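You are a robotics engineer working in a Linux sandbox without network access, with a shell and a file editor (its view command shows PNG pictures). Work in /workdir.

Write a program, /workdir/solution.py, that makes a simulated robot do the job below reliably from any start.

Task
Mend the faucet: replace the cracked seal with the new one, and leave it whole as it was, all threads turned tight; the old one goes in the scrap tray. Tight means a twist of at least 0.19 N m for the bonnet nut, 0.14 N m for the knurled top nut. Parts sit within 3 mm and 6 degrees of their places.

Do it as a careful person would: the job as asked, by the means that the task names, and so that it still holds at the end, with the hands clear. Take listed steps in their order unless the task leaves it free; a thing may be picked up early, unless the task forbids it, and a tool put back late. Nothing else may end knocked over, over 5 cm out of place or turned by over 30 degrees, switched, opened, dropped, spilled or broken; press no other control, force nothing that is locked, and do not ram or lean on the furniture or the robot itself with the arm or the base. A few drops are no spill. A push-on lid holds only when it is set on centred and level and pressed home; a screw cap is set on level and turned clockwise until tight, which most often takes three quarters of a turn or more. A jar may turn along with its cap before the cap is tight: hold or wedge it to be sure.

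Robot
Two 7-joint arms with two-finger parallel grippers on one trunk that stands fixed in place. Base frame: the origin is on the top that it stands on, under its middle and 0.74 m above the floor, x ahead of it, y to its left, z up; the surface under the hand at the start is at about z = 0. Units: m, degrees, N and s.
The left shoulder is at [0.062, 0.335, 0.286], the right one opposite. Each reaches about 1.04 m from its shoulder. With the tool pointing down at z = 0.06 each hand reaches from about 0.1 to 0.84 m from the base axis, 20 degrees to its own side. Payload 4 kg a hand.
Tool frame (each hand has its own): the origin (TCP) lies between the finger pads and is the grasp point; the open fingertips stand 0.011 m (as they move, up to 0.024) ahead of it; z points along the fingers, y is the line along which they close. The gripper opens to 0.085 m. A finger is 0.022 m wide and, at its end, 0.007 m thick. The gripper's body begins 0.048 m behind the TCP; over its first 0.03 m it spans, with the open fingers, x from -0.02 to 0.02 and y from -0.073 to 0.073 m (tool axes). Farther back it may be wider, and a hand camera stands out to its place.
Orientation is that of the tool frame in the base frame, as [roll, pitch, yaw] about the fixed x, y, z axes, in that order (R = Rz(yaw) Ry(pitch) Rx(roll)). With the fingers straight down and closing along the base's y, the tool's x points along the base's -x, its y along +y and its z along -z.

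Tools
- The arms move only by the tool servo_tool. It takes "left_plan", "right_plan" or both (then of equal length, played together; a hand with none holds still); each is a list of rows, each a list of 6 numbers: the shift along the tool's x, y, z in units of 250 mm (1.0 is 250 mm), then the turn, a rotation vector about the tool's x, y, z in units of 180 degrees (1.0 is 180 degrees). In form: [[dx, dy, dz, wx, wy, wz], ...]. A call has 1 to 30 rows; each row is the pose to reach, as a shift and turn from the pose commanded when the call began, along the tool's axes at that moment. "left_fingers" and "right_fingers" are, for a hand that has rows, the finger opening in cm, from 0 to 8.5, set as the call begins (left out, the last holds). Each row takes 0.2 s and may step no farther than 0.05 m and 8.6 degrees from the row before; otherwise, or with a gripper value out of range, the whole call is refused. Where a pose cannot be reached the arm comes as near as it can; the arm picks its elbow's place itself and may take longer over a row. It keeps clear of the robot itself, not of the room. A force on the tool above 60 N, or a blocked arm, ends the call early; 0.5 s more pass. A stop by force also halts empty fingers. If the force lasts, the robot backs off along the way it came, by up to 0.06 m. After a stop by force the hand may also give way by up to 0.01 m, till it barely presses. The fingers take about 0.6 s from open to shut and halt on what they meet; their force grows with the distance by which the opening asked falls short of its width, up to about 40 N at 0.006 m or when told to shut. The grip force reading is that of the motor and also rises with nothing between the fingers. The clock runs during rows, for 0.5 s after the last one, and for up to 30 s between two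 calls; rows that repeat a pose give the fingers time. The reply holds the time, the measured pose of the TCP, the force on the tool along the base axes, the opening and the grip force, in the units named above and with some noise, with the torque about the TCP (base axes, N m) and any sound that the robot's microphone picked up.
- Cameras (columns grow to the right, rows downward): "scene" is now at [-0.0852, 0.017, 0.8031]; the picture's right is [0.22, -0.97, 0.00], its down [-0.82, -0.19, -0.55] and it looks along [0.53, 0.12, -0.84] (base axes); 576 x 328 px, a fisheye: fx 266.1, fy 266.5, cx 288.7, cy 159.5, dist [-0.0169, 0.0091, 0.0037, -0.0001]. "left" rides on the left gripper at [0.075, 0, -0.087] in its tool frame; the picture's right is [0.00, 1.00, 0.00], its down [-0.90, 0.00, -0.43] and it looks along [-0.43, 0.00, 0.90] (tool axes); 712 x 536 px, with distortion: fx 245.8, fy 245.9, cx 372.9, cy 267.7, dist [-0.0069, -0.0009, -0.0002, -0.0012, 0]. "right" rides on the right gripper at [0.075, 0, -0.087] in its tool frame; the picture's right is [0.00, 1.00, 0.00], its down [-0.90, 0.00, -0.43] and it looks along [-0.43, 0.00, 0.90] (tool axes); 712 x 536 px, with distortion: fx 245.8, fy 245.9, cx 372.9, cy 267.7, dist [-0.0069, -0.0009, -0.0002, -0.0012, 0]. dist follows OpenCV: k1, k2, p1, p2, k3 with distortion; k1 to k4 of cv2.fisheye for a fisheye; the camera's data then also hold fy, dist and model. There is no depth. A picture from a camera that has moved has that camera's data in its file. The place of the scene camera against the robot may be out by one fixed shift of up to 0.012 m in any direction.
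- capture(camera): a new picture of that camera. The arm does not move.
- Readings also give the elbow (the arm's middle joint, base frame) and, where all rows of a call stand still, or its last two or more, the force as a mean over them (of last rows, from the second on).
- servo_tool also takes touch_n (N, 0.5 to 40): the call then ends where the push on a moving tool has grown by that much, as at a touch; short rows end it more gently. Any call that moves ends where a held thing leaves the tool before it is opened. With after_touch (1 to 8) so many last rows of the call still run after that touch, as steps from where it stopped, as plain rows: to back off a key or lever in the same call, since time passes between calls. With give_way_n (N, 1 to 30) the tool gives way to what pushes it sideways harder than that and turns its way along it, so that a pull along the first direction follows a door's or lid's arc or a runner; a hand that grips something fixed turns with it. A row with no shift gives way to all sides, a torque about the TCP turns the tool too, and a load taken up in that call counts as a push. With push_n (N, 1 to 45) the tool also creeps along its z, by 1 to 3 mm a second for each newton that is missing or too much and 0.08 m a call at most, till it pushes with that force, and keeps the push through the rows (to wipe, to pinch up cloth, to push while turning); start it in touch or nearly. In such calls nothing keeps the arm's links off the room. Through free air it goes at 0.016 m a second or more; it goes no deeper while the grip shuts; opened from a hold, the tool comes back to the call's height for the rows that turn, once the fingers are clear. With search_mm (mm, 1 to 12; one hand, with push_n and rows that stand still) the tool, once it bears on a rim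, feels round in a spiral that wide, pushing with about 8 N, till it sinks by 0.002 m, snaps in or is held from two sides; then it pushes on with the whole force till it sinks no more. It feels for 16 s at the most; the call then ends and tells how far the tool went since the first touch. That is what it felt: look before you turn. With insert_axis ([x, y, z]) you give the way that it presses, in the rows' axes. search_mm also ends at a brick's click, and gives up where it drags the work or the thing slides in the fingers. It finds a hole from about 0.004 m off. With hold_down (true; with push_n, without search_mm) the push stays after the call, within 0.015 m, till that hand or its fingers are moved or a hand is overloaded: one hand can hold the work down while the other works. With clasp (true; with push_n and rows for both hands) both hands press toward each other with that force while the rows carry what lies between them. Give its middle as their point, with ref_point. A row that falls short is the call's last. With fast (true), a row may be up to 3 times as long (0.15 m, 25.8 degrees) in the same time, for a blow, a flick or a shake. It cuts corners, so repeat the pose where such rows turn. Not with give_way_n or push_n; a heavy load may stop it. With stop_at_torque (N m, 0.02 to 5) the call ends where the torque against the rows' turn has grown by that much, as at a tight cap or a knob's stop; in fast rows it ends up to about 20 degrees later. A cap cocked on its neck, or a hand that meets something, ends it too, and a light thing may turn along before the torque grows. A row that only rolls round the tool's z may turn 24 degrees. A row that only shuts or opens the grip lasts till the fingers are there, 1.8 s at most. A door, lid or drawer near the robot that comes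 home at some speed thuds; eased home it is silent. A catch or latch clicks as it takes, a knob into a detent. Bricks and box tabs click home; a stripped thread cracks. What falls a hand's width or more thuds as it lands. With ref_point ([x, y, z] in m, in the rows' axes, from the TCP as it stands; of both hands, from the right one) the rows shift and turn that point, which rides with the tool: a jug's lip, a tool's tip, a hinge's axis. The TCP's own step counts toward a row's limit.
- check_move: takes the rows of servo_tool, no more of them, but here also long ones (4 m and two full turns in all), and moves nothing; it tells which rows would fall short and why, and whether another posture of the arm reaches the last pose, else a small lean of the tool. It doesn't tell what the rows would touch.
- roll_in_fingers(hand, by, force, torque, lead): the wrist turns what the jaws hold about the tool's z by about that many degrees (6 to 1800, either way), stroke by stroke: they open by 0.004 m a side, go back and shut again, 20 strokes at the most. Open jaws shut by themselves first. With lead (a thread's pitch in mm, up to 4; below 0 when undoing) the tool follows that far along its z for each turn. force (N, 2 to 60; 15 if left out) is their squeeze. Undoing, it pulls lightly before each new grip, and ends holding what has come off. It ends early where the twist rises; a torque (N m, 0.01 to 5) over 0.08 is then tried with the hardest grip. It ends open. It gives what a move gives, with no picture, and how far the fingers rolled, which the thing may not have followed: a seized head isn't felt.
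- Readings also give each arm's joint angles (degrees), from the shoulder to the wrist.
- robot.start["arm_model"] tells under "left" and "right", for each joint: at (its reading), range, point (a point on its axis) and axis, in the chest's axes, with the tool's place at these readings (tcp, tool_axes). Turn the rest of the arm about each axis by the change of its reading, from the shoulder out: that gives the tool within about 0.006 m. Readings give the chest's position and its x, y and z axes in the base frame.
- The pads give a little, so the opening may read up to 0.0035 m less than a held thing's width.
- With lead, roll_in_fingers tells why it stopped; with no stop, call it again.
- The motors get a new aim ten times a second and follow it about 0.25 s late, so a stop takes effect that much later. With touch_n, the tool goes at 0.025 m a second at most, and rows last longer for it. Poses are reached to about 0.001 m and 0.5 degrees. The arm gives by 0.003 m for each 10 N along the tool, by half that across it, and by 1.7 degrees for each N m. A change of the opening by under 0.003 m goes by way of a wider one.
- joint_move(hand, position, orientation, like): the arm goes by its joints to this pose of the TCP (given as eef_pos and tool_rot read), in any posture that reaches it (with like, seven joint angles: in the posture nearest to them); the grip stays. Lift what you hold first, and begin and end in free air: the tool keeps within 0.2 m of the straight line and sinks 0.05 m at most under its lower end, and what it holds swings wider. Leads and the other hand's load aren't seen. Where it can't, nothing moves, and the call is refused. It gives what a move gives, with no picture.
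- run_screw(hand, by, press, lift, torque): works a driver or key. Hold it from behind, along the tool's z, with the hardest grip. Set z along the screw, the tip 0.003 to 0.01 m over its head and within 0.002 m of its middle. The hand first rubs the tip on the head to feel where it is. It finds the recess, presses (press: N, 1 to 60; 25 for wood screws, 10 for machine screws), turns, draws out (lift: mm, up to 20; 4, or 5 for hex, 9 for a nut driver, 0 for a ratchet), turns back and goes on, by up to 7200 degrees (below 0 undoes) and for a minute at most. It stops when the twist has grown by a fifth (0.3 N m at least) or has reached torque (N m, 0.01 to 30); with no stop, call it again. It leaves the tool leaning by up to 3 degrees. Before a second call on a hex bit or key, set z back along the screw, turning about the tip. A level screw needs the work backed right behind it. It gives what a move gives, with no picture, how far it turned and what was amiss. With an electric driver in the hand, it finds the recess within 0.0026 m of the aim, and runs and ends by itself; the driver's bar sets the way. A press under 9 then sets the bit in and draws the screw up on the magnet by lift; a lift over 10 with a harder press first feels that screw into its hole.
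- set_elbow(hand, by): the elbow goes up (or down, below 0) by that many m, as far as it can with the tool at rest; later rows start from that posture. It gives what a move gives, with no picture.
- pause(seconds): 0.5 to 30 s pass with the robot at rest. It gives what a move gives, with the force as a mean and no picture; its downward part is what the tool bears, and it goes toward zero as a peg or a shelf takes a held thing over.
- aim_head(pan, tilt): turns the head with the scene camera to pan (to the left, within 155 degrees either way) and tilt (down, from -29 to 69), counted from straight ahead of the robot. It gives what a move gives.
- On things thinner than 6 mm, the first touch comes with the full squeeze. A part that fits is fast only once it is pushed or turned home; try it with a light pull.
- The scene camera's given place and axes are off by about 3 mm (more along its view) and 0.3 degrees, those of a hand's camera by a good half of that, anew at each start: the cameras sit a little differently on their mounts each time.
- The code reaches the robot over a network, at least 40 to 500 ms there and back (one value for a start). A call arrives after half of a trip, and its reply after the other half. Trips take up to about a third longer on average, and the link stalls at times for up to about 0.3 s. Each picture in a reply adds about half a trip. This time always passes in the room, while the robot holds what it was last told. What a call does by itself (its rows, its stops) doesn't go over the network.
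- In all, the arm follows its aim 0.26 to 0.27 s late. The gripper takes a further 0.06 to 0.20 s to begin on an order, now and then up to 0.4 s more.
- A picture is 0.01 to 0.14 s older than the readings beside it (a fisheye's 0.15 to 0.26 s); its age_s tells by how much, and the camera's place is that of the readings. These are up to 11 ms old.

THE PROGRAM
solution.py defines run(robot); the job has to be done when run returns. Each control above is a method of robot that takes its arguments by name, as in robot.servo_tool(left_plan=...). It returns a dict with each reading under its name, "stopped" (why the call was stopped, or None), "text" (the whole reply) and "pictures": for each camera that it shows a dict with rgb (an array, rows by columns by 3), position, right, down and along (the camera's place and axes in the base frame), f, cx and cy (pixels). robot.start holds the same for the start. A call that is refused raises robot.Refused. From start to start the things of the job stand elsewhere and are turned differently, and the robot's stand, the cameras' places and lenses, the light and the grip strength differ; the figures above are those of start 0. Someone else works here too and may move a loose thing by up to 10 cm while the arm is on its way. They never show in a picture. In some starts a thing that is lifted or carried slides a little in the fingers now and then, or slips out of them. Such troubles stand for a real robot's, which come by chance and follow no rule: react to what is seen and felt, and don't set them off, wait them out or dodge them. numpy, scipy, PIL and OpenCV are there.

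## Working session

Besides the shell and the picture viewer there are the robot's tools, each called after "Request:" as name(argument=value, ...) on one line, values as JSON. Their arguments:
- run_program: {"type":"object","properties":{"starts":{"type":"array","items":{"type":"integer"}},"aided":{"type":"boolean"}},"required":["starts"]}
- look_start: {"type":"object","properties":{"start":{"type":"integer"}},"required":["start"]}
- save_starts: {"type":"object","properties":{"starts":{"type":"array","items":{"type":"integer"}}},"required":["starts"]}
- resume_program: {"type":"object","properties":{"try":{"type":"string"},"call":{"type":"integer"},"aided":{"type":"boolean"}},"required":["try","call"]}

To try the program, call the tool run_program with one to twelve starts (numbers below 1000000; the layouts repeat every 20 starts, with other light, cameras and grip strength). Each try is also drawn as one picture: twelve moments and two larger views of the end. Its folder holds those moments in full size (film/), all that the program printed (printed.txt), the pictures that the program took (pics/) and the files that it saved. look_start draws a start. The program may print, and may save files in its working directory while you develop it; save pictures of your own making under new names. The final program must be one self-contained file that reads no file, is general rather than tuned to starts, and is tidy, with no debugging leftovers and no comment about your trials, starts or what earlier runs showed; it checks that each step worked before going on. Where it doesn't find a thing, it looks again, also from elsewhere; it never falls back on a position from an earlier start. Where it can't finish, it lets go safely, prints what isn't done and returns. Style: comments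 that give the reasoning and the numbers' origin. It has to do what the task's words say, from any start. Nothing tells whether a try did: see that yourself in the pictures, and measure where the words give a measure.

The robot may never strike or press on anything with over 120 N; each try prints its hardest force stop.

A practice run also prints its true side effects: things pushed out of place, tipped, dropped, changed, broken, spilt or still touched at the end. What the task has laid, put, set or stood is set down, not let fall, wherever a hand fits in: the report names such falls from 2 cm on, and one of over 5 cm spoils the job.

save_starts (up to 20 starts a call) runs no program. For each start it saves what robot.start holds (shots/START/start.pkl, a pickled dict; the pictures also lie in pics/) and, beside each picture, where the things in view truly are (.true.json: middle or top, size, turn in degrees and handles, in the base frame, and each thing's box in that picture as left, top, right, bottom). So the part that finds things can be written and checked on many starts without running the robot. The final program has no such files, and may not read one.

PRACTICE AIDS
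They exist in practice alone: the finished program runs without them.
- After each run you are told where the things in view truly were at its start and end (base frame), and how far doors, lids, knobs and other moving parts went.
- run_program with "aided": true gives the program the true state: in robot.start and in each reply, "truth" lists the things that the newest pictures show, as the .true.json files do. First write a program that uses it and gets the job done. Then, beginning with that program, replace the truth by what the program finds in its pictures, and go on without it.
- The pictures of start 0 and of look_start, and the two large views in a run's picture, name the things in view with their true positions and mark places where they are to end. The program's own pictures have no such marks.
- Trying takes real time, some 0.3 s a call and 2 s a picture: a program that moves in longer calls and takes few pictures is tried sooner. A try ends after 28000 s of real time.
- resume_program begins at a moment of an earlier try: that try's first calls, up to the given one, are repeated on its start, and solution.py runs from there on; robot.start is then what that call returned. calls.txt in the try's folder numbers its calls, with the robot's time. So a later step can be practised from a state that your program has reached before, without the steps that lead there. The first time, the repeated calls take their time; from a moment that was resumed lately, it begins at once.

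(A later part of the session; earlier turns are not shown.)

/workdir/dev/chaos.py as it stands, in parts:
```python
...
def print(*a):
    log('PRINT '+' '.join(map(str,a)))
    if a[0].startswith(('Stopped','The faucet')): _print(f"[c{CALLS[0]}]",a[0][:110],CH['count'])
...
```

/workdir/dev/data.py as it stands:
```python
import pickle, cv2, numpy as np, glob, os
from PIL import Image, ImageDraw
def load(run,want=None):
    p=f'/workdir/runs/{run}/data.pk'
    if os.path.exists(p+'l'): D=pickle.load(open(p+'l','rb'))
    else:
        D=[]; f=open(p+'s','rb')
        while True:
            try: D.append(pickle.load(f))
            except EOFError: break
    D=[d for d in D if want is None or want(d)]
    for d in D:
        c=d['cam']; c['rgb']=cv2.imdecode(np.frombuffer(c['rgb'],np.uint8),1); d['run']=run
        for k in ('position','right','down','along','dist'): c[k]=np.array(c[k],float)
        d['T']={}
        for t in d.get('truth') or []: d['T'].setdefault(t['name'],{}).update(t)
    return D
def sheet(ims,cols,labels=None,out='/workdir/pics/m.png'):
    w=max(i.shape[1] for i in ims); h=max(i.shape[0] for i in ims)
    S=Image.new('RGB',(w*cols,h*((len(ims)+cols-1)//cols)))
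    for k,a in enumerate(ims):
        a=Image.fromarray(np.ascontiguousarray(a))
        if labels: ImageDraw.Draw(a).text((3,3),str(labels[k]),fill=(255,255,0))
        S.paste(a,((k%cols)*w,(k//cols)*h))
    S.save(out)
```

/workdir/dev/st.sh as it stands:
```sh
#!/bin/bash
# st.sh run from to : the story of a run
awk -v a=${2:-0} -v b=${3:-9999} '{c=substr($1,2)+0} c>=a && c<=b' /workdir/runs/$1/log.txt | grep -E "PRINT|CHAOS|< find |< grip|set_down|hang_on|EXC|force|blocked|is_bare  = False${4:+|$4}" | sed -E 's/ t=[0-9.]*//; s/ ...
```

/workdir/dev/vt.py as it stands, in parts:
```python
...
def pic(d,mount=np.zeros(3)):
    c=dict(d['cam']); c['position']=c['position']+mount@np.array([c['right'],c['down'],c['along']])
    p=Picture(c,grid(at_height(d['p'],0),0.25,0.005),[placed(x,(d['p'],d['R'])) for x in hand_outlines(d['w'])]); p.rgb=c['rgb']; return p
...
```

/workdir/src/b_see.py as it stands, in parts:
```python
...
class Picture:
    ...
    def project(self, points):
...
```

```bash
cd /workdir; for r in runs/021_* runs/023_*; do echo "$r $(grep END $r/log.txt | cut -c1-40) $(stat -c %y $r/solution.py | cut -c12-19) $(stat -c %y $r/log.txt | cut -c12-19)"; done; for s in 60 62 65 71; do echo == $s; dev/st.sh 023_start$s 0 9999 | grep -i lever | head -24; done
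```

```text
runs/021_start22 c469 t=852.9 END cpu 70 | p=[182.6, -249 21:22:39 21:43:49
runs/021_start26 c392 t=894.3 END cpu 44 | p=[600.2, 210. 21:22:37 21:45:09
runs/021_start30 c444 t=939.6 END cpu 47 | p=[499.8, 158. 21:22:39 21:46:06
runs/021_start34 c388 t=880.6 END cpu 44 | p=[551.8, 211. 21:23:38 21:45:24
runs/021_start35 c420 t=956.2 END cpu 125 | p=[685.1, 104 21:22:38 21:45:34
runs/021_start43 c464 t=1040.5 END cpu 51 | p=[648.7, 162 21:23:35 21:48:26
runs/021_start55 c383 t=852.9 END cpu 127 | p=[694.3, 145 21:23:37 21:43:59
runs/021_start56 c421 t=912.2 END cpu 44 | p=[651.4, 209. 21:23:35 21:46:06
runs/023_start60 c693 t=1606.2 END cpu 312 | p=[463.1, -4 22:10:25 22:48:44
runs/023_start62 c168 t=395.0 END cpu 61 | p=[-2.4, 74.9, 22:10:22 22:20:04
runs/023_start63 c692 t=1535.1 END cpu 321 | p=[690.2, 14 22:09:47 22:48:52
runs/023_start65 c481 t=1110.0 END cpu 214 | p=[551.0, 11 22:09:50 22:38:05
runs/023_start69 c571 t=1392.0 END cpu 309 | p=[327.0, 55 22:10:26 22:44:26
runs/023_start71 c558 t=1322.2 END cpu 101 | p=[452.4, 16 22:09:49 22:41:49
runs/023_start76 c536 t=1216.6 END cpu 239 | p=[568.5, 15 22:10:26 22:40:01
runs/023_start77 c584 t=1488.6 END cpu 605 | p=[159.0, -2 22:09:50 22:51:09
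== 60
c75 < grip lever ([500,58,103] [x-90.2 sl0]) lean 0 yaw 90 work True  w=23.0
c533 < grip lever ([499,-30,-0] [x-90.1 sl0]) lean 0 yaw 90 work True  w=23.1
c537 CHAOS drop lever | p=[501,58,189] w=27.5
c551 < find lever [501,58,0] 0.247 = (0.82 ([463,-4,0] [x-51.0 sl0])) ERR [-0,0,0] true [0.483,-0.028,0.008] yaw -142.0 tilt 3 
c557 < find lever [469,-12,0] 0.1 = (0.83 ([463,-4,17] [x-51.4 sl180])) ERR [-1,0,0] true [0.483,-0.028,0.008] yaw -142.0 tilt 3 
c570 < find lever [463,-4,0] 0.247 = (0.82 ([463,-4,17] [x-51.5 sl180])) ERR [-1,0,0] true [0.483,-0.028,0.008] yaw -142.0 tilt 3 
c583 < find lever [463,-4,0] 0.247 = (0.82 ([463,-4,17] [x-51.7 sl180])) ERR [-1,-0,0] true [0.483,-0.028,0.008] yaw -142.0 tilt 3 
c596 < find lever [463,-4,0] 0.247 = (0.82 ([463,-4,17] [x-51.5 sl180])) ERR [-1,0,0] true [0.483,-0.028,0.008] yaw -142.0 tilt 3 
c609 < find lever [463,-4,0] 0.247 = (0.83 ([463,-4,17] [x-51.4 sl180])) ERR [-0,-0,0] true [0.483,-0.028,0.008] yaw -142.0 tilt 3 
c622 < find lever [463,-4,0] 0.247 = (0.84 ([463,-4,17] [x-51.2 sl180])) ERR [-1,0,0] true [0.483,-0.028,0.008] yaw -142.0 tilt 3 
c635 < find lever [463,-4,0] 0.247 = (0.82 ([462,-4,17] [x-51.4 sl174])) ERR [-0,-0,3] true [0.483,-0.028,0.008] yaw -142.0 tilt 3 
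c648 < find lever [462,-4,0] 0.247 = (0.83 ([463,-4,17] [x-51.5 sl180])) ERR [-1,0,0] true [0.483,-0.028,0.008] yaw -142.0 tilt 3 
c661 < find lever [463,-4,0] 0.247 = (0.83 ([463,-4,17] [x-51.3 sl180])) ERR [-1,0,0] true [0.483,-0.028,0.008] yaw -142.0 tilt 3 
c674 < find lever [463,-4,0] 0.247 = (0.83 ([463,-4,17] [x-51.2 sl180])) ERR [-0,0,0] true [0.483,-0.028,0.008] yaw -142.0 tilt 3 
c687 < find lever [463,-4,0] 0.247 = (0.83 ([463,-4,17] [x-51.3 sl180])) ERR [-1,0,0] true [0.483,-0.028,0.008] yaw -142.0 tilt 3 
c693 PRINT put on the lever; put on the top nut; take the hand away. | p=[463,-4,221] w=85.4
== 62
c73 < grip lever ([160,49,103] [x-179.8 sl0]) lean 0 yaw -180 work True  w=23.3
== 65
c73 < grip lever ([550,109,103] [x-90.3 sl0]) lean 0 yaw 90 work True  w=23.3
c78 CHAOS drop lever | p=[400,170,189] w=27.2
c90 < find lever [400,170,0] 0.247 = (0.83 ([398,192,17] [x-39.5 sl180])) ERR [-1,0,0] true [0.423,0.173,0.008] yaw -129.0 tilt 3 
c97 < grip lever ([400,194,17] [x-39.7 sl180]) lean 25 yaw -40 work False  w=23.0
c114 < find lever [399,170,0] 0.247 = (0.79 ([381,149,17] [x-132.0 sl180])) ERR [0,-0,0] true [0.361,0.127,0.008] yaw 138.0 tilt 3 
c129 < find lever [381,149,0] 0.247 = (0.69 ([380,149,20] [x-133.1 sl173])) ERR [-0,-0,4] true [0.361,0.127,0.008] yaw 138.0 tilt 3 
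c146 < find lever [380,149,0] 0.247 = (0.58 ([381,148,17] [x-132.0 sl180])) ERR [0,-0,0] true [0.361,0.127,0.008] yaw 138.0 tilt 3 
c163 < find lever [381,148,0] 0.247 = (0.48 ([381,148,0] [x-132.5 sl0])) ERR [-0,-0,0] true [0.361,0.127,0.008] yaw 138.0 tilt 3 
c169 < find lever [381,148,0] 0.39 = (0.58 ([381,149,17] [x-132.3 sl180])) ERR [0,0,0] true [0.361,0.127,0.008] yaw 138.0 tilt 3 
c175 < find lever [375,142,0] 0.1 = (0.47 ([381,148,17] [x-131.9 sl180])) ERR [0,-0,0] true [0.361,0.127,0.008] yaw 138.0 tilt 3 
c181 < find lever [631,148,0] 0.39 = (0.45 ([382,149,17] [x-133.5 sl180])) ERR [0,0,0] true [0.361,0.127,0.008] yaw 138.0 tilt 3 
c187 < find lever [376,142,0] 0.1 = (0.46 ([381,148,17] [x-132.4 sl180])) ERR [0,-0,0] true [0.361,0.127,0.008] yaw 138.0 tilt 3 
c193 < find lever [381,398,0] 0.39 = (0.51 ([377,149,23] [x-132.3 sl159])) ERR [-0,-0,4] true [0.361,0.127,0.008] yaw 138.0 tilt 3 
c199 < find lever [374,141,0] 0.1 = (0.46 ([381,148,17] [x-132.3 sl180])) ERR [0,-0,0] true [0.361,0.127,0.008] yaw 138.0 tilt 3 
c205 < find lever [131,148,0] 0.39 = (0.56 ([374,149,23] [x-130.5 sl151])) ERR [-1,-1,2] true [0.361,0.127,0.008] yaw 138.0 tilt 3 
c211 < find lever [373,140,0] 0.1 = (0.45 ([381,148,17] [x-131.5 sl180])) ERR [0,-0,0] true [0.361,0.127,0.008] yaw 138.0 tilt 3 
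c217 < find lever [381,-101,0] 0.39 = (0.77 ([381,147,19] [x-132.5 sl170])) ERR [0,-0,-1] true [0.361,0.127,0.008] yaw 138.0 tilt 3 
c223 < find lever [375,142,0] 0.1 = (0.44 ([381,148,17] [x-132.0 sl180])) ERR [0,-1,0] true [0.361,0.127,0.008] yaw 138.0 tilt 3 
c234 < find lever [381,148,0] 0.247 = (0.78 ([381,148,17] [x-132.0 sl180])) ERR [0,-0,0] true [0.361,0.127,0.008] yaw 138.0 tilt 3 
c246 < grip lever ([381,149,17] [x-132.0 sl180]) lean 0 yaw 48 work False  w=23.1
c263 < find lever [400,200,0] 0.247 = (0.76 ([391,171,24] [x-110.5 sl167])) ERR [-0,-0,4] true [0.383,0.144,0.008] yaw 158.0 tilt 3 
c268 < grip lever ([391,170,24] [x-110.5 sl167]) lean 13 yaw 68 work False  w=24.1
c285 < find lever [460,274,0] 0.247 = (0.77 ([443,242,26] [x-113.7 sl170])) ERR [-0,0,5] true [0.433,0.215,0.008] yaw 156.0 tilt 3 
c291 < grip lever ([442,242,25] [x-113.8 sl170]) lean 10 yaw 65 work False  w=23.6
== 71
c75 < grip lever ([449,59,103] [x-90.0 sl0]) lean 0 yaw 90 work True  w=23.0
c499 < grip lever ([451,-30,0] [x-90.0 sl0]) lean 0 yaw 90 work True  w=23.1
```

```bash
cd /workdir; cat > /tmp/v1.py <<'E'
exec(open('/workdir/dev/vt.py').read())
ims=[];lab=[]
for run,a,b,at in (('023_start60',552,557,[0.483,-0.028,0.008]),('023_start65',79,90,[0.423,0.173,0.008]),('017_start22',487,498,[0.329,-0.001,0.008]),('017_start30',82,92,[0.451,0.261,0.01])):
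  for d in load(run,lambda d:a<=d['call']<=b):
        p=pic(d,d['mount']); uv=p.project(np.array(at))
        ims.append(cv2.resize(cv2.getRectSubPix(p.rgb,(110,110),tuple(map(float,uv))),(330,330),interpolation=cv2.INTER_CUBIC)); lab.append(f"{run} tilt {d['T']['faucet lever']['tilt']}")
print(len(ims)); sheet(ims,3,lab)
E
python3 /tmp/v1.py
```

```text
12
```

View /workdir/pics/m.png

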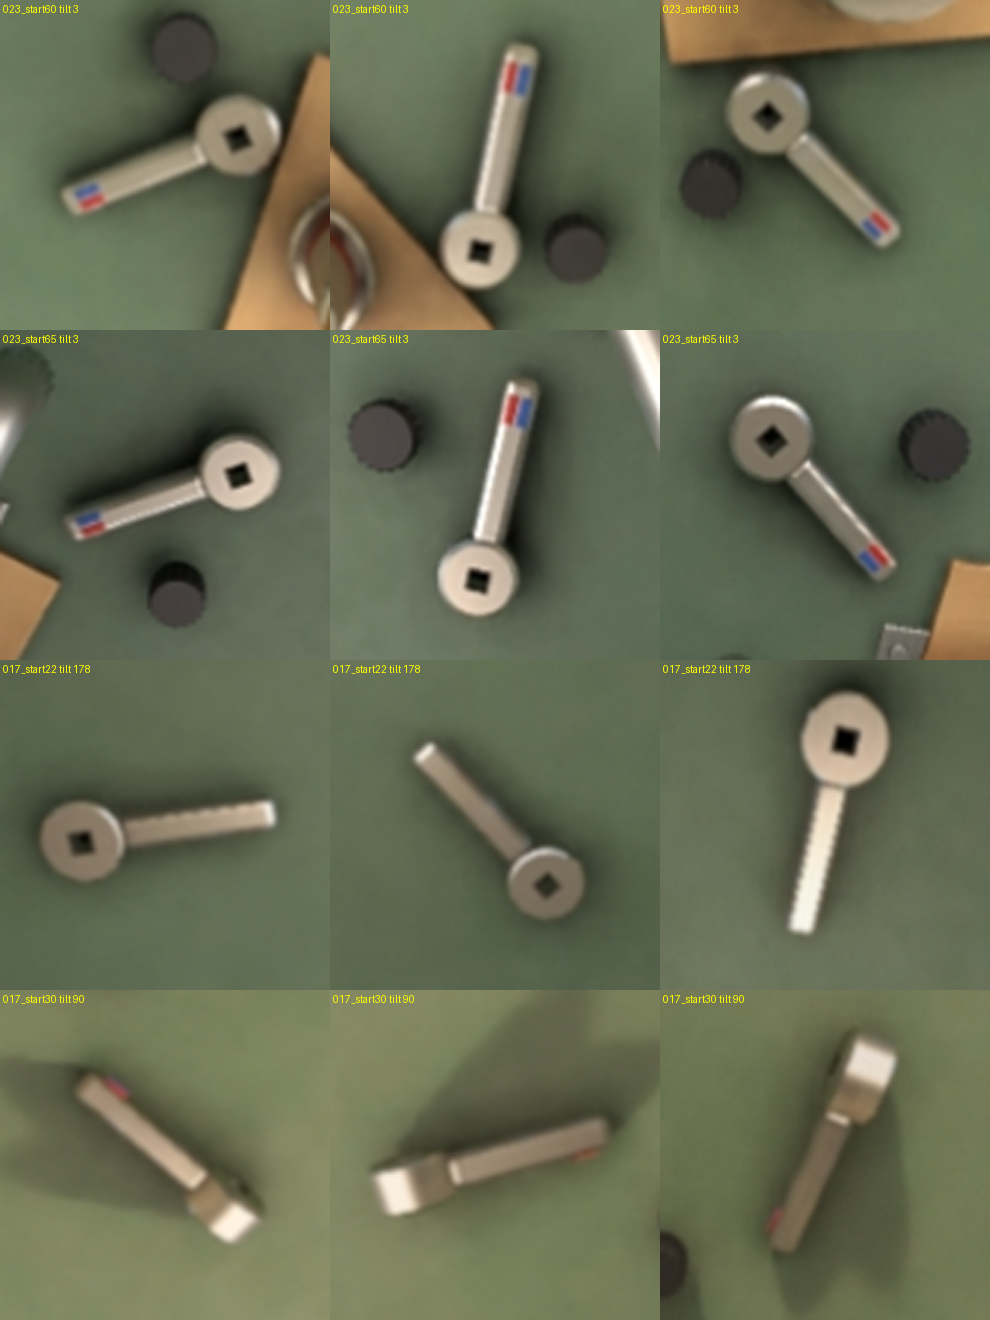

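```bash
cd /workdir; awk '{c=substr($1,2)+0} c>=60' runs/023_start65/log.txt | grep -E "el=" | sed -E 's/ t=[0-9.]*//; s/^(c[0-9]+) (.{0,30}).*\| p=(\[[^]]*\]).*(J7=.*)/\1 \2 \3 \4/' | awk 'NR%4==0' | cut -c1-110 | head -60; grep -n "joint" runs/023_start65/log.txt | head -5 | cut -c1-300; python3 - <<'E'
import pickle
s=pickle.load(open('/workdir/shots/0/start.pkl','rb'))
m=s['arm_model']['left']; print(m['range'],m['at'])
E
```

```text
c67 < let_go  = ([459.0, 199.2, 0. [460.2, 199.0, 58.8] J7=-88 el=0.5232
c79 PRINT take off the lever: it h [400.2, 170.7, 189.5] J7=-50 el=0.6871
c86 PIC 8 look<views<search<remove [400.2, 170.3, 190.0] J7=69 el=0.5479
c94 PIC 11 look<confirm<confirm<gr [398.2, 193.7, 102.6] J7=-116 el=0.4418
c102 < is_bare  = True  [407.6, 179.1, 188.6] J7=-24 el=0.6119
c110 PIC 13 look<views<search<grip< [401.0, 172.0, 188.3] J7=-87 el=0.6426
c118 PRINT take off the lever: the  [374.2, 142.6, 59.6] J7=1 el=0.5014
c125 PIC 16 look<views<search<remov [382.6, 149.4, 190.0] J7=72 el=0.572
c133 PIC 19 look<confirm<confirm<gr [370.7, 148.2, 100.1] J7=-1 el=0.5782
c140 > remove lever  [366.1, 143.1, 191.5] J7=5 el=0.6913
c146 PIC 22 look<views<search<remov [380.8, 148.6, 189.5] J7=74 el=0.5817
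c152 PRINT take off the lever: the  [373.3, 139.6, 59.8] J7=3 el=0.5174
c159 PIC 24 look<views<search<remov [381.6, 149.1, 190.4] J7=69 el=0.5449
c165 PIC 27 look<views<search<remov [380.1, 149.6, 301.7] J7=-84 el=0.6325
c171 PIC 30 look<views<search<remov [375.4, 143.0, 191.1] J7=94 el=0.6518
c177 PIC 33 look<views<search<remov [631.1, 147.4, 299.8] J7=-100 el=0.521
c183 PIC 36 look<views<search<remov [377.4, 142.0, 191.5] J7=99 el=0.6681
c189 PIC 39 look<views<search<remov [380.2, 396.8, 300.6] J7=-84 el=0.6397
c195 PIC 42 look<views<search<remov [373.5, 139.1, 189.3] J7=105 el=0.673
c201 PIC 45 look<views<search<remov [132.0, 152.7, 300.3] J7=-135 el=0.6852
c207 PIC 48 look<views<search<remov [374.3, 139.6, 190.6] J7=64 el=0.5156
c213 PIC 51 look<views<search<remov [378.2, 29.8, 238.9] J7=-170 el=0.5821
c219 PIC 54 look<views<search<remov [374.1, 142.1, 190.4] J7=-164 el=0.6344
c223 PRINT take off the lever: it i [374.0, 142.7, 189.6] J7=46 el=0.3522
c230 PIC 57 look<views<search<remov [380.8, 148.3, 188.9] J7=-136 el=0.683
c243 PIC 60 look<confirm<confirm<gr [380.9, 146.8, 98.9] J7=31 el=0.4089
c251 < is_bare  = True  [401.7, 207.8, 188.7] J7=54 el=0.1079
c259 PIC 62 look<views<search<grip< [401.6, 200.6, 190.9] J7=69 el=0.5507
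c268 < grip lever 269.9 = None ([39 [389.3, 170.7, 33.5] J7=-5 el=0.4498
c278 < let_go  = ([460.0, 274.6, 26 [474.4, 311.7, 37.5] J7=97 el=0.1396
c285 PIC 68 look<views<search<grip< [459.6, 274.4, 189.9] J7=-134 el=0.6772
c297 PRINT take off the lever: it h [428.4, 230.4, 190.4] J7=40 el=0.411
c304 PIC 69 look<views<search<remov [428.5, 229.6, 189.5] J7=-130 el=0.6855
c310 PIC 72 look<views<search<remov [497.7, 201.0, 189.3] J7=65 el=0.4116
c318 PIC 75 look<confirm<confirm<gr [496.6, 191.2, 97.5] J7=-140 el=0.5998
c326 < is_bare  = True  [402.0, 171.3, 191.1] J7=-140 el=0.6684
c337 < grip dome 269.9 = None ([550 [550.4, 111.6, 109.6] J7=-142 el=0.556
c347 < let_go  = ([461.1, 275.7, -0 [461.0, 276.7, 56.4] J7=-139 el=0.595
c354 PRINT take off the bonnet nut: [549.7, 110.5, 91.3] J7=-176 el=0.5484
c364 > unscrew bonnet nut  [549.7, 110.0, 90.3] J7=102 el=0.4147
c375 < grip bonnet nut 5.784 = None [551.8, 110.4, 91.1] J7=103 el=0.4146
c381 > remove bonnet nut  [549.9, 111.1, 191.3] J7=-24 el=0.5889
c387 > regroup bonnet nut  [550.3, 109.5, 91.8] J7=-176 el=0.5466
c398 PRINT take off the bonnet nut: [550.4, 109.4, 91.6] J7=-176 el=0.5464
c408 > unscrew bonnet nut  [549.1, 109.9, 90.1] J7=102 el=0.4129
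c419 < grip bonnet nut 5.784 = None [550.5, 110.3, 89.7] J7=103 el=0.4104
c425 > remove bonnet nut  [551.2, 110.8, 191.6] J7=-24 el=0.5884
c431 > regroup bonnet nut  [550.0, 110.6, 90.9] J7=-175 el=0.5495
c442 PRINT take off the bonnet nut: [550.3, 110.3, 91.1] J7=-176 el=0.5467
c452 > unscrew bonnet nut  [548.9, 110.3, 92.2] J7=102 el=0.4126
c463 < grip bonnet nut 5.784 = None [549.3, 109.9, 88.3] J7=102 el=0.4125
c469 > remove bonnet nut  [551.6, 111.8, 190.5] J7=-23 el=0.5878
c475 > give_up   [549.8, 110.9, 92.2] J7=-175 el=0.5485
114:c212 !! servo_tool play<play<travel<hop<views left hand out of reach, approached as far as the arm can: row 3 (row 3: joint 1 at its end (1 is at the shoulder); short by 0.014 m and 1.0 degrees)
116:c214 !! servo_tool play<play<travel<hop<views left hand out of reach, approached as far as the arm can: row 2 (row 2: joint 1 at its end (1 is at the shoulder); short by 0.035 m and 2.0 degrees)
118:c216 !! servo_tool play<play<travel<hop<views left hand out of reach, approached as far as the arm can: row 2 (row 2: joint 1 at its end (1 is at the shoulder); short by 0.036 m and 3.0 degrees)
134:c235 !! check_move reaches<choose<grip<fetch<remove left hand would fall short: row 3, 4, 5 (row 3: joint 1 at its end (1 is at the shoulder); short by 0.003 m and 10.0 degrees; another posture of the arm reaches the last pose)
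135:c236 !! check_move reaches<choose<grip<fetch<remove left hand would fall short: row 3, 4, 5 (row 3: joint 1 at its end (1 is at the shoulder); short by 0.004 m and 9.0 degrees; another posture of the arm reaches the last pose)
[[-175.0, 175.0], [-126.0, 126.0], [-175.0, 175.0], [2.0, 145.0], [-175.0, 175.0], [-117.0, 117.0], [-175.0, 175.0]] [23.01, 0.88, -7.04, 91.89, 0.11, 87.24, 149.92]
```

```bash
cd /workdir; sed -n 1,6p runs/023_start65/calls.txt | cut -c1-300; cat dev/fake.py | head -90; cat dev/fk.sh
```

```text
1 1.3 s servo_tool
2 6.7 s servo_tool
3 8.8 s servo_tool
4 10.2 s set_elbow
5 11.2 s servo_tool
6 13.2 s servo_tool
import sys,os,json,glob,pickle,time,builtins
os.environ['OMP_NUM_THREADS']='1'
exec(compile(''.join(open(f).read() for f in sorted(glob.glob('/workdir/src/[a-f]_*.py'))),'sol','exec'))
os.makedirs('/tmp/fk',exist_ok=True); os.chdir('/tmp/fk')
def frames():
    fn=sys._getframe(1); F={}
    while fn: F.setdefault(fn.f_code.co_name,fn.f_locals); fn=fn.f_back
    return F
class Fake:
    class Refused(Exception): pass
    def __init__(s,n):
        s.n=n; s.start=pickle.load(open(f'/workdir/shots/{n}/start.pkl','rb')); s.r={k:v for k,v in s.start.items() if k!='pictures'}
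        s.pose={h:(np.array(s.r[h+'_eef_pos']),pointing(0)) for h in ('left','right')}; s.sh={'left':np.array([0.062,0.335,0.286]),'right':np.array([0.062,-0.335,0.286])}
        s.t=0; s.checks=0; s.short=[]; s.calls=0
    def reply(s,stop=None): return {**s.r,'stopped':stop,'text':'','time_s':round(s.t,1)}
    def servo_tool(s,**k):
        h='left' if 'left_plan' in k else 'right'; rows=np.array(k[h+'_plan']); p0,R0=s.pose[h]; assert 1<=len(rows)<=30
        ps=[(p0+R0@r[:3]*0.25,R0@expm(r[3:]*180)) for r in rows]; prev=(p0,R0); stop=None; F=frames(); names=list(F)[2:7]; s.calls+=1
        for p,R in ps:
            w=logm(prev[1].T@R); d=np.linalg.norm(p-prev[0])
            assert d<=0.05 and (np.linalg.norm(w)<=8.6 or (np.hypot(w[0],w[1])<1e-3 and d<1e-5 and abs(w[2])<=24)),(d,w,names)
            s.t+=max(0.2,d/0.025 if 'touch_n' in k else 0); prev=(p,R)
            q=s.r[h+'_joint angles']=list(s.r[h+'_joint angles']); sg=np.sign(s.sh[h][1]); q[6]+=wrap(sg*(180-yaw_of(R)+bearing(p-s.sh[h]))-q[6]); sp=np.linalg.norm(p-0.31*R[:,2]-s.sh[h])
            if abs(q[6])>185 or not 0.25<sp<0.725: s.short.append((h,names[1:5],0,round(q[6]),round(sp,3)))
            if 'stop_at_torque' in k and F['screw_in'].get('to_go',999)<200: stop='torque'; break
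        s.t+=0.7; s.pose[h]=prev
        s.r[h+'_eef_pos']=prev[0].tolist(); s.r[h+'_tool_rot']=Rotation.from_matrix(prev[1]).as_euler('xyz',degrees=True).tolist()
        f=k.get(h+'_fingers')
        if f: s.r[h+'_width']=f/100
        if f==0: s.r[h+'_width']=job.arm.hold.width if job.arm.hold else sys._getframe(3).f_locals['plan'].grasp.width
        s.r[h+'_wrist_force']=[0,0,-9 if 'thread_holds' in F and 'screw_in' in F else 0]; s.r[h+'_torque']=[0,0,0.4]
        return s.reply(stop)
    def aim_head(s,**k): return s.reply()
    def set_elbow(s,**k): return s.reply()
    def check_move(s,**k):
        assert len(k['left_plan'])<=30; s.checks+=1; return {'text':'ok'}
def survey(s):
    b=s.bench; run=[f for f in sorted(glob.glob('/tmp/sv_*.pk')) if int(f.split('start')[1][:-3])%20==s.arm.robot.n][0]
    b.axis,b.heading,b.tray,b.outline,b.others,seal,_=pickle.load(open(run,'rb')); b.parts['new seal'].pose=(at_height(seal[0],0),np.eye(3))
    s.clear_view(); s.feel_axis()
Job.survey=survey
Eyes.confirm=lambda s,part:(np.zeros(3),np.eye(3)); Eyes.slide=lambda *a:0; Eyes.is_bare=lambda *a:True; Eyes.look=lambda s:None; Eyes.find_tray=lambda *a:True
_sd=Handler.set_down
def sd(s,plan):
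    print(s.arm.hold.part.name[:5],(1000*rot_z(-s.bench.heading)@(plan.pose[0]-s.bench.axis)).round().astype(int)[:2].tolist(),round(slant(-plan.hand[1][:,2])),end='; '); _sd(s,plan)
Handler.set_down=sd
_g=Handler.grip
def g(s,part,*a):
    _g(s,part,*a); h=s.arm.hold; back=np.linalg.norm(h.pose[0]-h.kind.pose[0])
    if back>0.0012 or h.kind is not part.work_grasps[0]: print(f'<{part.name[:5]} back {1000*back:.1f} g{(part.work_grasps+part.other_grasps).index(h.kind)}>',end=' ')
Handler.grip=g
_i=Job.__init__
def init(s,r):
    global job; _i(s,r); job=s
Job.__init__=init
if __name__=='__main__':
  for n in map(int,sys.argv[1:]):
    t0=time.time(); f=Fake(n); print(n,end=': '); run(f)
    seen=[]; [seen.append(x) for x in f.short if x[:3] not in [y[:3] for y in seen]]
    print('  -> sim',round(f.t),'cpu',round(time.time()-t0),'calls',f.calls,'checks',f.checks,seen[:4])
cd /workdir/dev; (python3 fake.py 0 1 2 3 4 5 6 7 8 9 > /tmp/f1.txt 2>&1 & python3 fake.py 10 11 12 13 14 15 16 17 18 19 > /tmp/f2.txt 2>&1; wait); cat /tmp/f1.txt /tmp/f2.txt | sed 's/The faucet has.*/OK/; s/np.float64//g' | cut -c1-400
```

```bash
cd /workdir; python3 - <<'E'
import pickle,numpy as np,glob
s=pickle.load(open('/workdir/shots/0/start.pkl','rb'))
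for h in ('left','right'):
    m=s['arm_model'][h]; print(h,m['at']); print(np.round(m['axis'],2).tolist()); print(np.round(m['point'],3).tolist())
for n in range(20):
    s=pickle.load(open(f'/workdir/shots/{n}/start.pkl','rb')); print(n,s['left_joint angles'],s['right_joint angles'],s['left_eef_pos'])
E
python3 - <<'E'
exec(open('/workdir/dev/vt.py').read())
ims=[]
for r in ('023_start60','023_start62','023_start63','023_start65'):
    d=load(r,lambda d:d['n']==1)[0]; ims.append(d['cam']['rgb']); 
    d=load(r,lambda d:d['n']==8)[0]; b=d['bench']; o=b['outline']; print(r,b['axis'].round(2),o.min(0).round(2),o.max(0).round(2),len(b['others']),b['others'][3:].min(0).round(2),b['others'][3:].max(0).round(2))
sheet(ims,2)
E
```

```text
left [23.01, 0.88, -7.04, 91.89, 0.11, 87.24, 149.92]
[[0.0, 0.0, -1.0], [0.39, 0.92, 0.0], [0.01, -0.01, 1.0], [0.5, 0.87, -0.0], [0.86, -0.5, -0.05], [0.5, 0.87, 0.0], [0.0, 0.0, -1.0]]
[[0.06, 0.33, -0.128], [0.062, 0.335, 0.0], [0.068, 0.34, 0.21], [0.067, 0.333, 0.421], [0.244, 0.223, 0.411], [0.336, 0.17, 0.406], [0.336, 0.17, 0.238]]
right [10.14, 20.7, -28.3, 79.19, 9.74, 82.5, 141.86]
[[0.0, 0.0, 1.0], [-0.18, 0.98, 0.0], [-0.35, -0.06, -0.94], [-0.59, 0.79, 0.17], [-0.78, -0.61, 0.13], [-0.62, 0.79, -0.0], [-0.0, -0.0, 1.0]]
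[[0.06, -0.33, -0.128], [0.061, -0.335, 0.0], [0.135, -0.328, 0.197], [0.205, -0.31, 0.395], [0.363, -0.178, 0.369], [0.446, -0.113, 0.355], [0.446, -0.112, 0.187]]
0 [23.0, 0.9, -7.0, 91.9, 0.1, 87.2, 149.9] [10.1, 20.7, -28.3, 79.2, 9.7, 82.5, 141.9] [0.3359, 0.17, 0.3819]
1 [-39.4, 29.1, -86.2, 95.8, 29.3, 83.1, 129.8] [6.9, 22.3, -33.7, 81.5, 12.3, 79.9, 139.3] [0.4024, 0.2222, 0.312]
2 [-21.3, 24.2, -50.3, 80.5, 18.5, 83.8, 151.5] [26.0, 12.3, -16.2, 86.6, 3.4, 81.6, 137.7] [0.4857, 0.2437, 0.3305]
3 [16.8, 2.2, -14.7, 83.9, 0.6, 94.0, 148.5] [22.0, 11.9, -19.9, 88.8, 4.1, 80.1, 137.7] [0.3396, 0.1614, 0.4186]
4 [-3.9, 8.8, -26.4, 88.0, 3.9, 84.2, 157.4] [38.7, 10.9, 0.1, 78.4, 0.0, 90.8, 141.4] [0.4069, 0.214, 0.361]
5 [35.6, 28.0, 66.6, 80.5, -25.6, 87.7, -150.6] [41.0, 14.7, -1.0, 73.0, 0.3, 92.4, 138.1] [0.5075, 0.3686, 0.3303]
6 [119.4, -33.1, 72.3, 103.3, 31.4, 88.2, 128.6] [21.7, 10.9, -19.9, 84.3, 3.7, 85.5, 138.5] [0.371, 0.2722, 0.3255]
7 [26.9, -1.2, -1.3, 95.5, 0.0, 85.7, 151.8] [23.7, 11.8, -19.0, 82.9, 3.9, 85.9, 137.4] [0.3275, 0.1846, 0.3735]
8 [-3.1, 12.8, -31.6, 85.6, 6.7, 83.5, 151.4] [0.1, 17.9, -36.5, 79.3, 10.6, 86.2, 144.0] [0.4206, 0.1858, 0.3523]
9 [5.2, 1.5, -6.5, 92.4, 0.2, 86.1, 168.2] [36.2, 10.7, -2.7, 78.4, 0.5, 90.9, 141.1] [0.3766, 0.2639, 0.3757]
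10 [24.3, -1.4, -3.6, 94.4, -0.1, 87.0, 152.1] [-0.4, 20.8, -39.6, 84.3, 13.3, 79.6, 140.3] [0.3267, 0.1868, 0.3806]
11 [-2.8, 11.8, -30.0, 85.3, 5.9, 84.3, 152.7] [23.4, 11.7, -18.2, 87.9, 3.7, 81.0, 138.1] [0.4183, 0.1906, 0.3589]
12 [-19.1, 22.6, -63.2, 83.6, 20.2, 86.0, 136.3] [20.5, 10.5, -20.7, 85.2, 3.7, 85.0, 138.8] [0.4278, 0.1682, 0.347]
13 [-32.6, 13.9, -64.3, 83.1, 12.5, 90.7, 149.1] [2.1, 22.0, -39.2, 81.5, 13.9, 81.3, 138.7] [0.4023, 0.2225, 0.3914]
14 [124.6, -28.0, 75.9, 90.0, 27.4, 96.5, 132.9] [36.8, 13.9, -5.3, 80.3, 1.2, 85.8, 137.9] [0.3862, 0.25, 0.3897]
15 [18.9, 2.4, -12.9, 86.7, 0.5, 91.0, 148.3] [11.9, 7.5, -26.4, 86.5, 3.3, 86.8, 141.8] [0.3408, 0.1593, 0.4022]
16 [71.2, -7.1, 39.4, 91.1, 4.5, 94.3, 148.3] [26.2, 11.6, -15.8, 80.3, 3.2, 88.5, 138.2] [0.314, 0.2071, 0.4184]
17 [123.4, -32.2, 76.9, 103.2, 31.4, 85.6, 128.6] [20.1, 22.5, -19.5, 71.4, 7.3, 87.4, 141.5] [0.3806, 0.2584, 0.3153]
18 [129.1, -28.1, 99.3, 92.7, 27.9, 83.2, 147.9] [35.9, 10.5, -2.9, 79.5, 0.5, 90.0, 141.2] [0.4534, 0.3, 0.3165]
19 [-46.7, 34.2, -103.8, 89.3, 33.4, 98.3, 125.6] [14.8, 9.5, -25.7, 85.9, 4.1, 85.5, 139.5] [0.3849, 0.2516, 0.3766]
023_start60 [0.5  0.06 0.  ] [-0.2 -0.5] [1.19 0.39] 1170 [-0.18 -0.48  0.01  0.04] [1.08 0.37 0.01 0.27]
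023_start62 [0.16 0.05 0.  ] [-0.25 -0.65] [0.51 0.74] 587 [-0.24 -0.39  0.01  0.04] [0.32 0.7  0.01 0.16]
023_start63 [0.65 0.06 0.  ] [-0.05 -0.5 ] [1.25 0.39] 1120 [-0.03 -0.49  0.01  0.04] [0.93 0.37 0.01 0.27]
023_start65 [0.55 0.11 0.  ] [-0.15 -0.46] [1.25 0.43] 1339 [-0.1  -0.39  0.01  0.04] [1.24 0.41 0.01 0.27]
```

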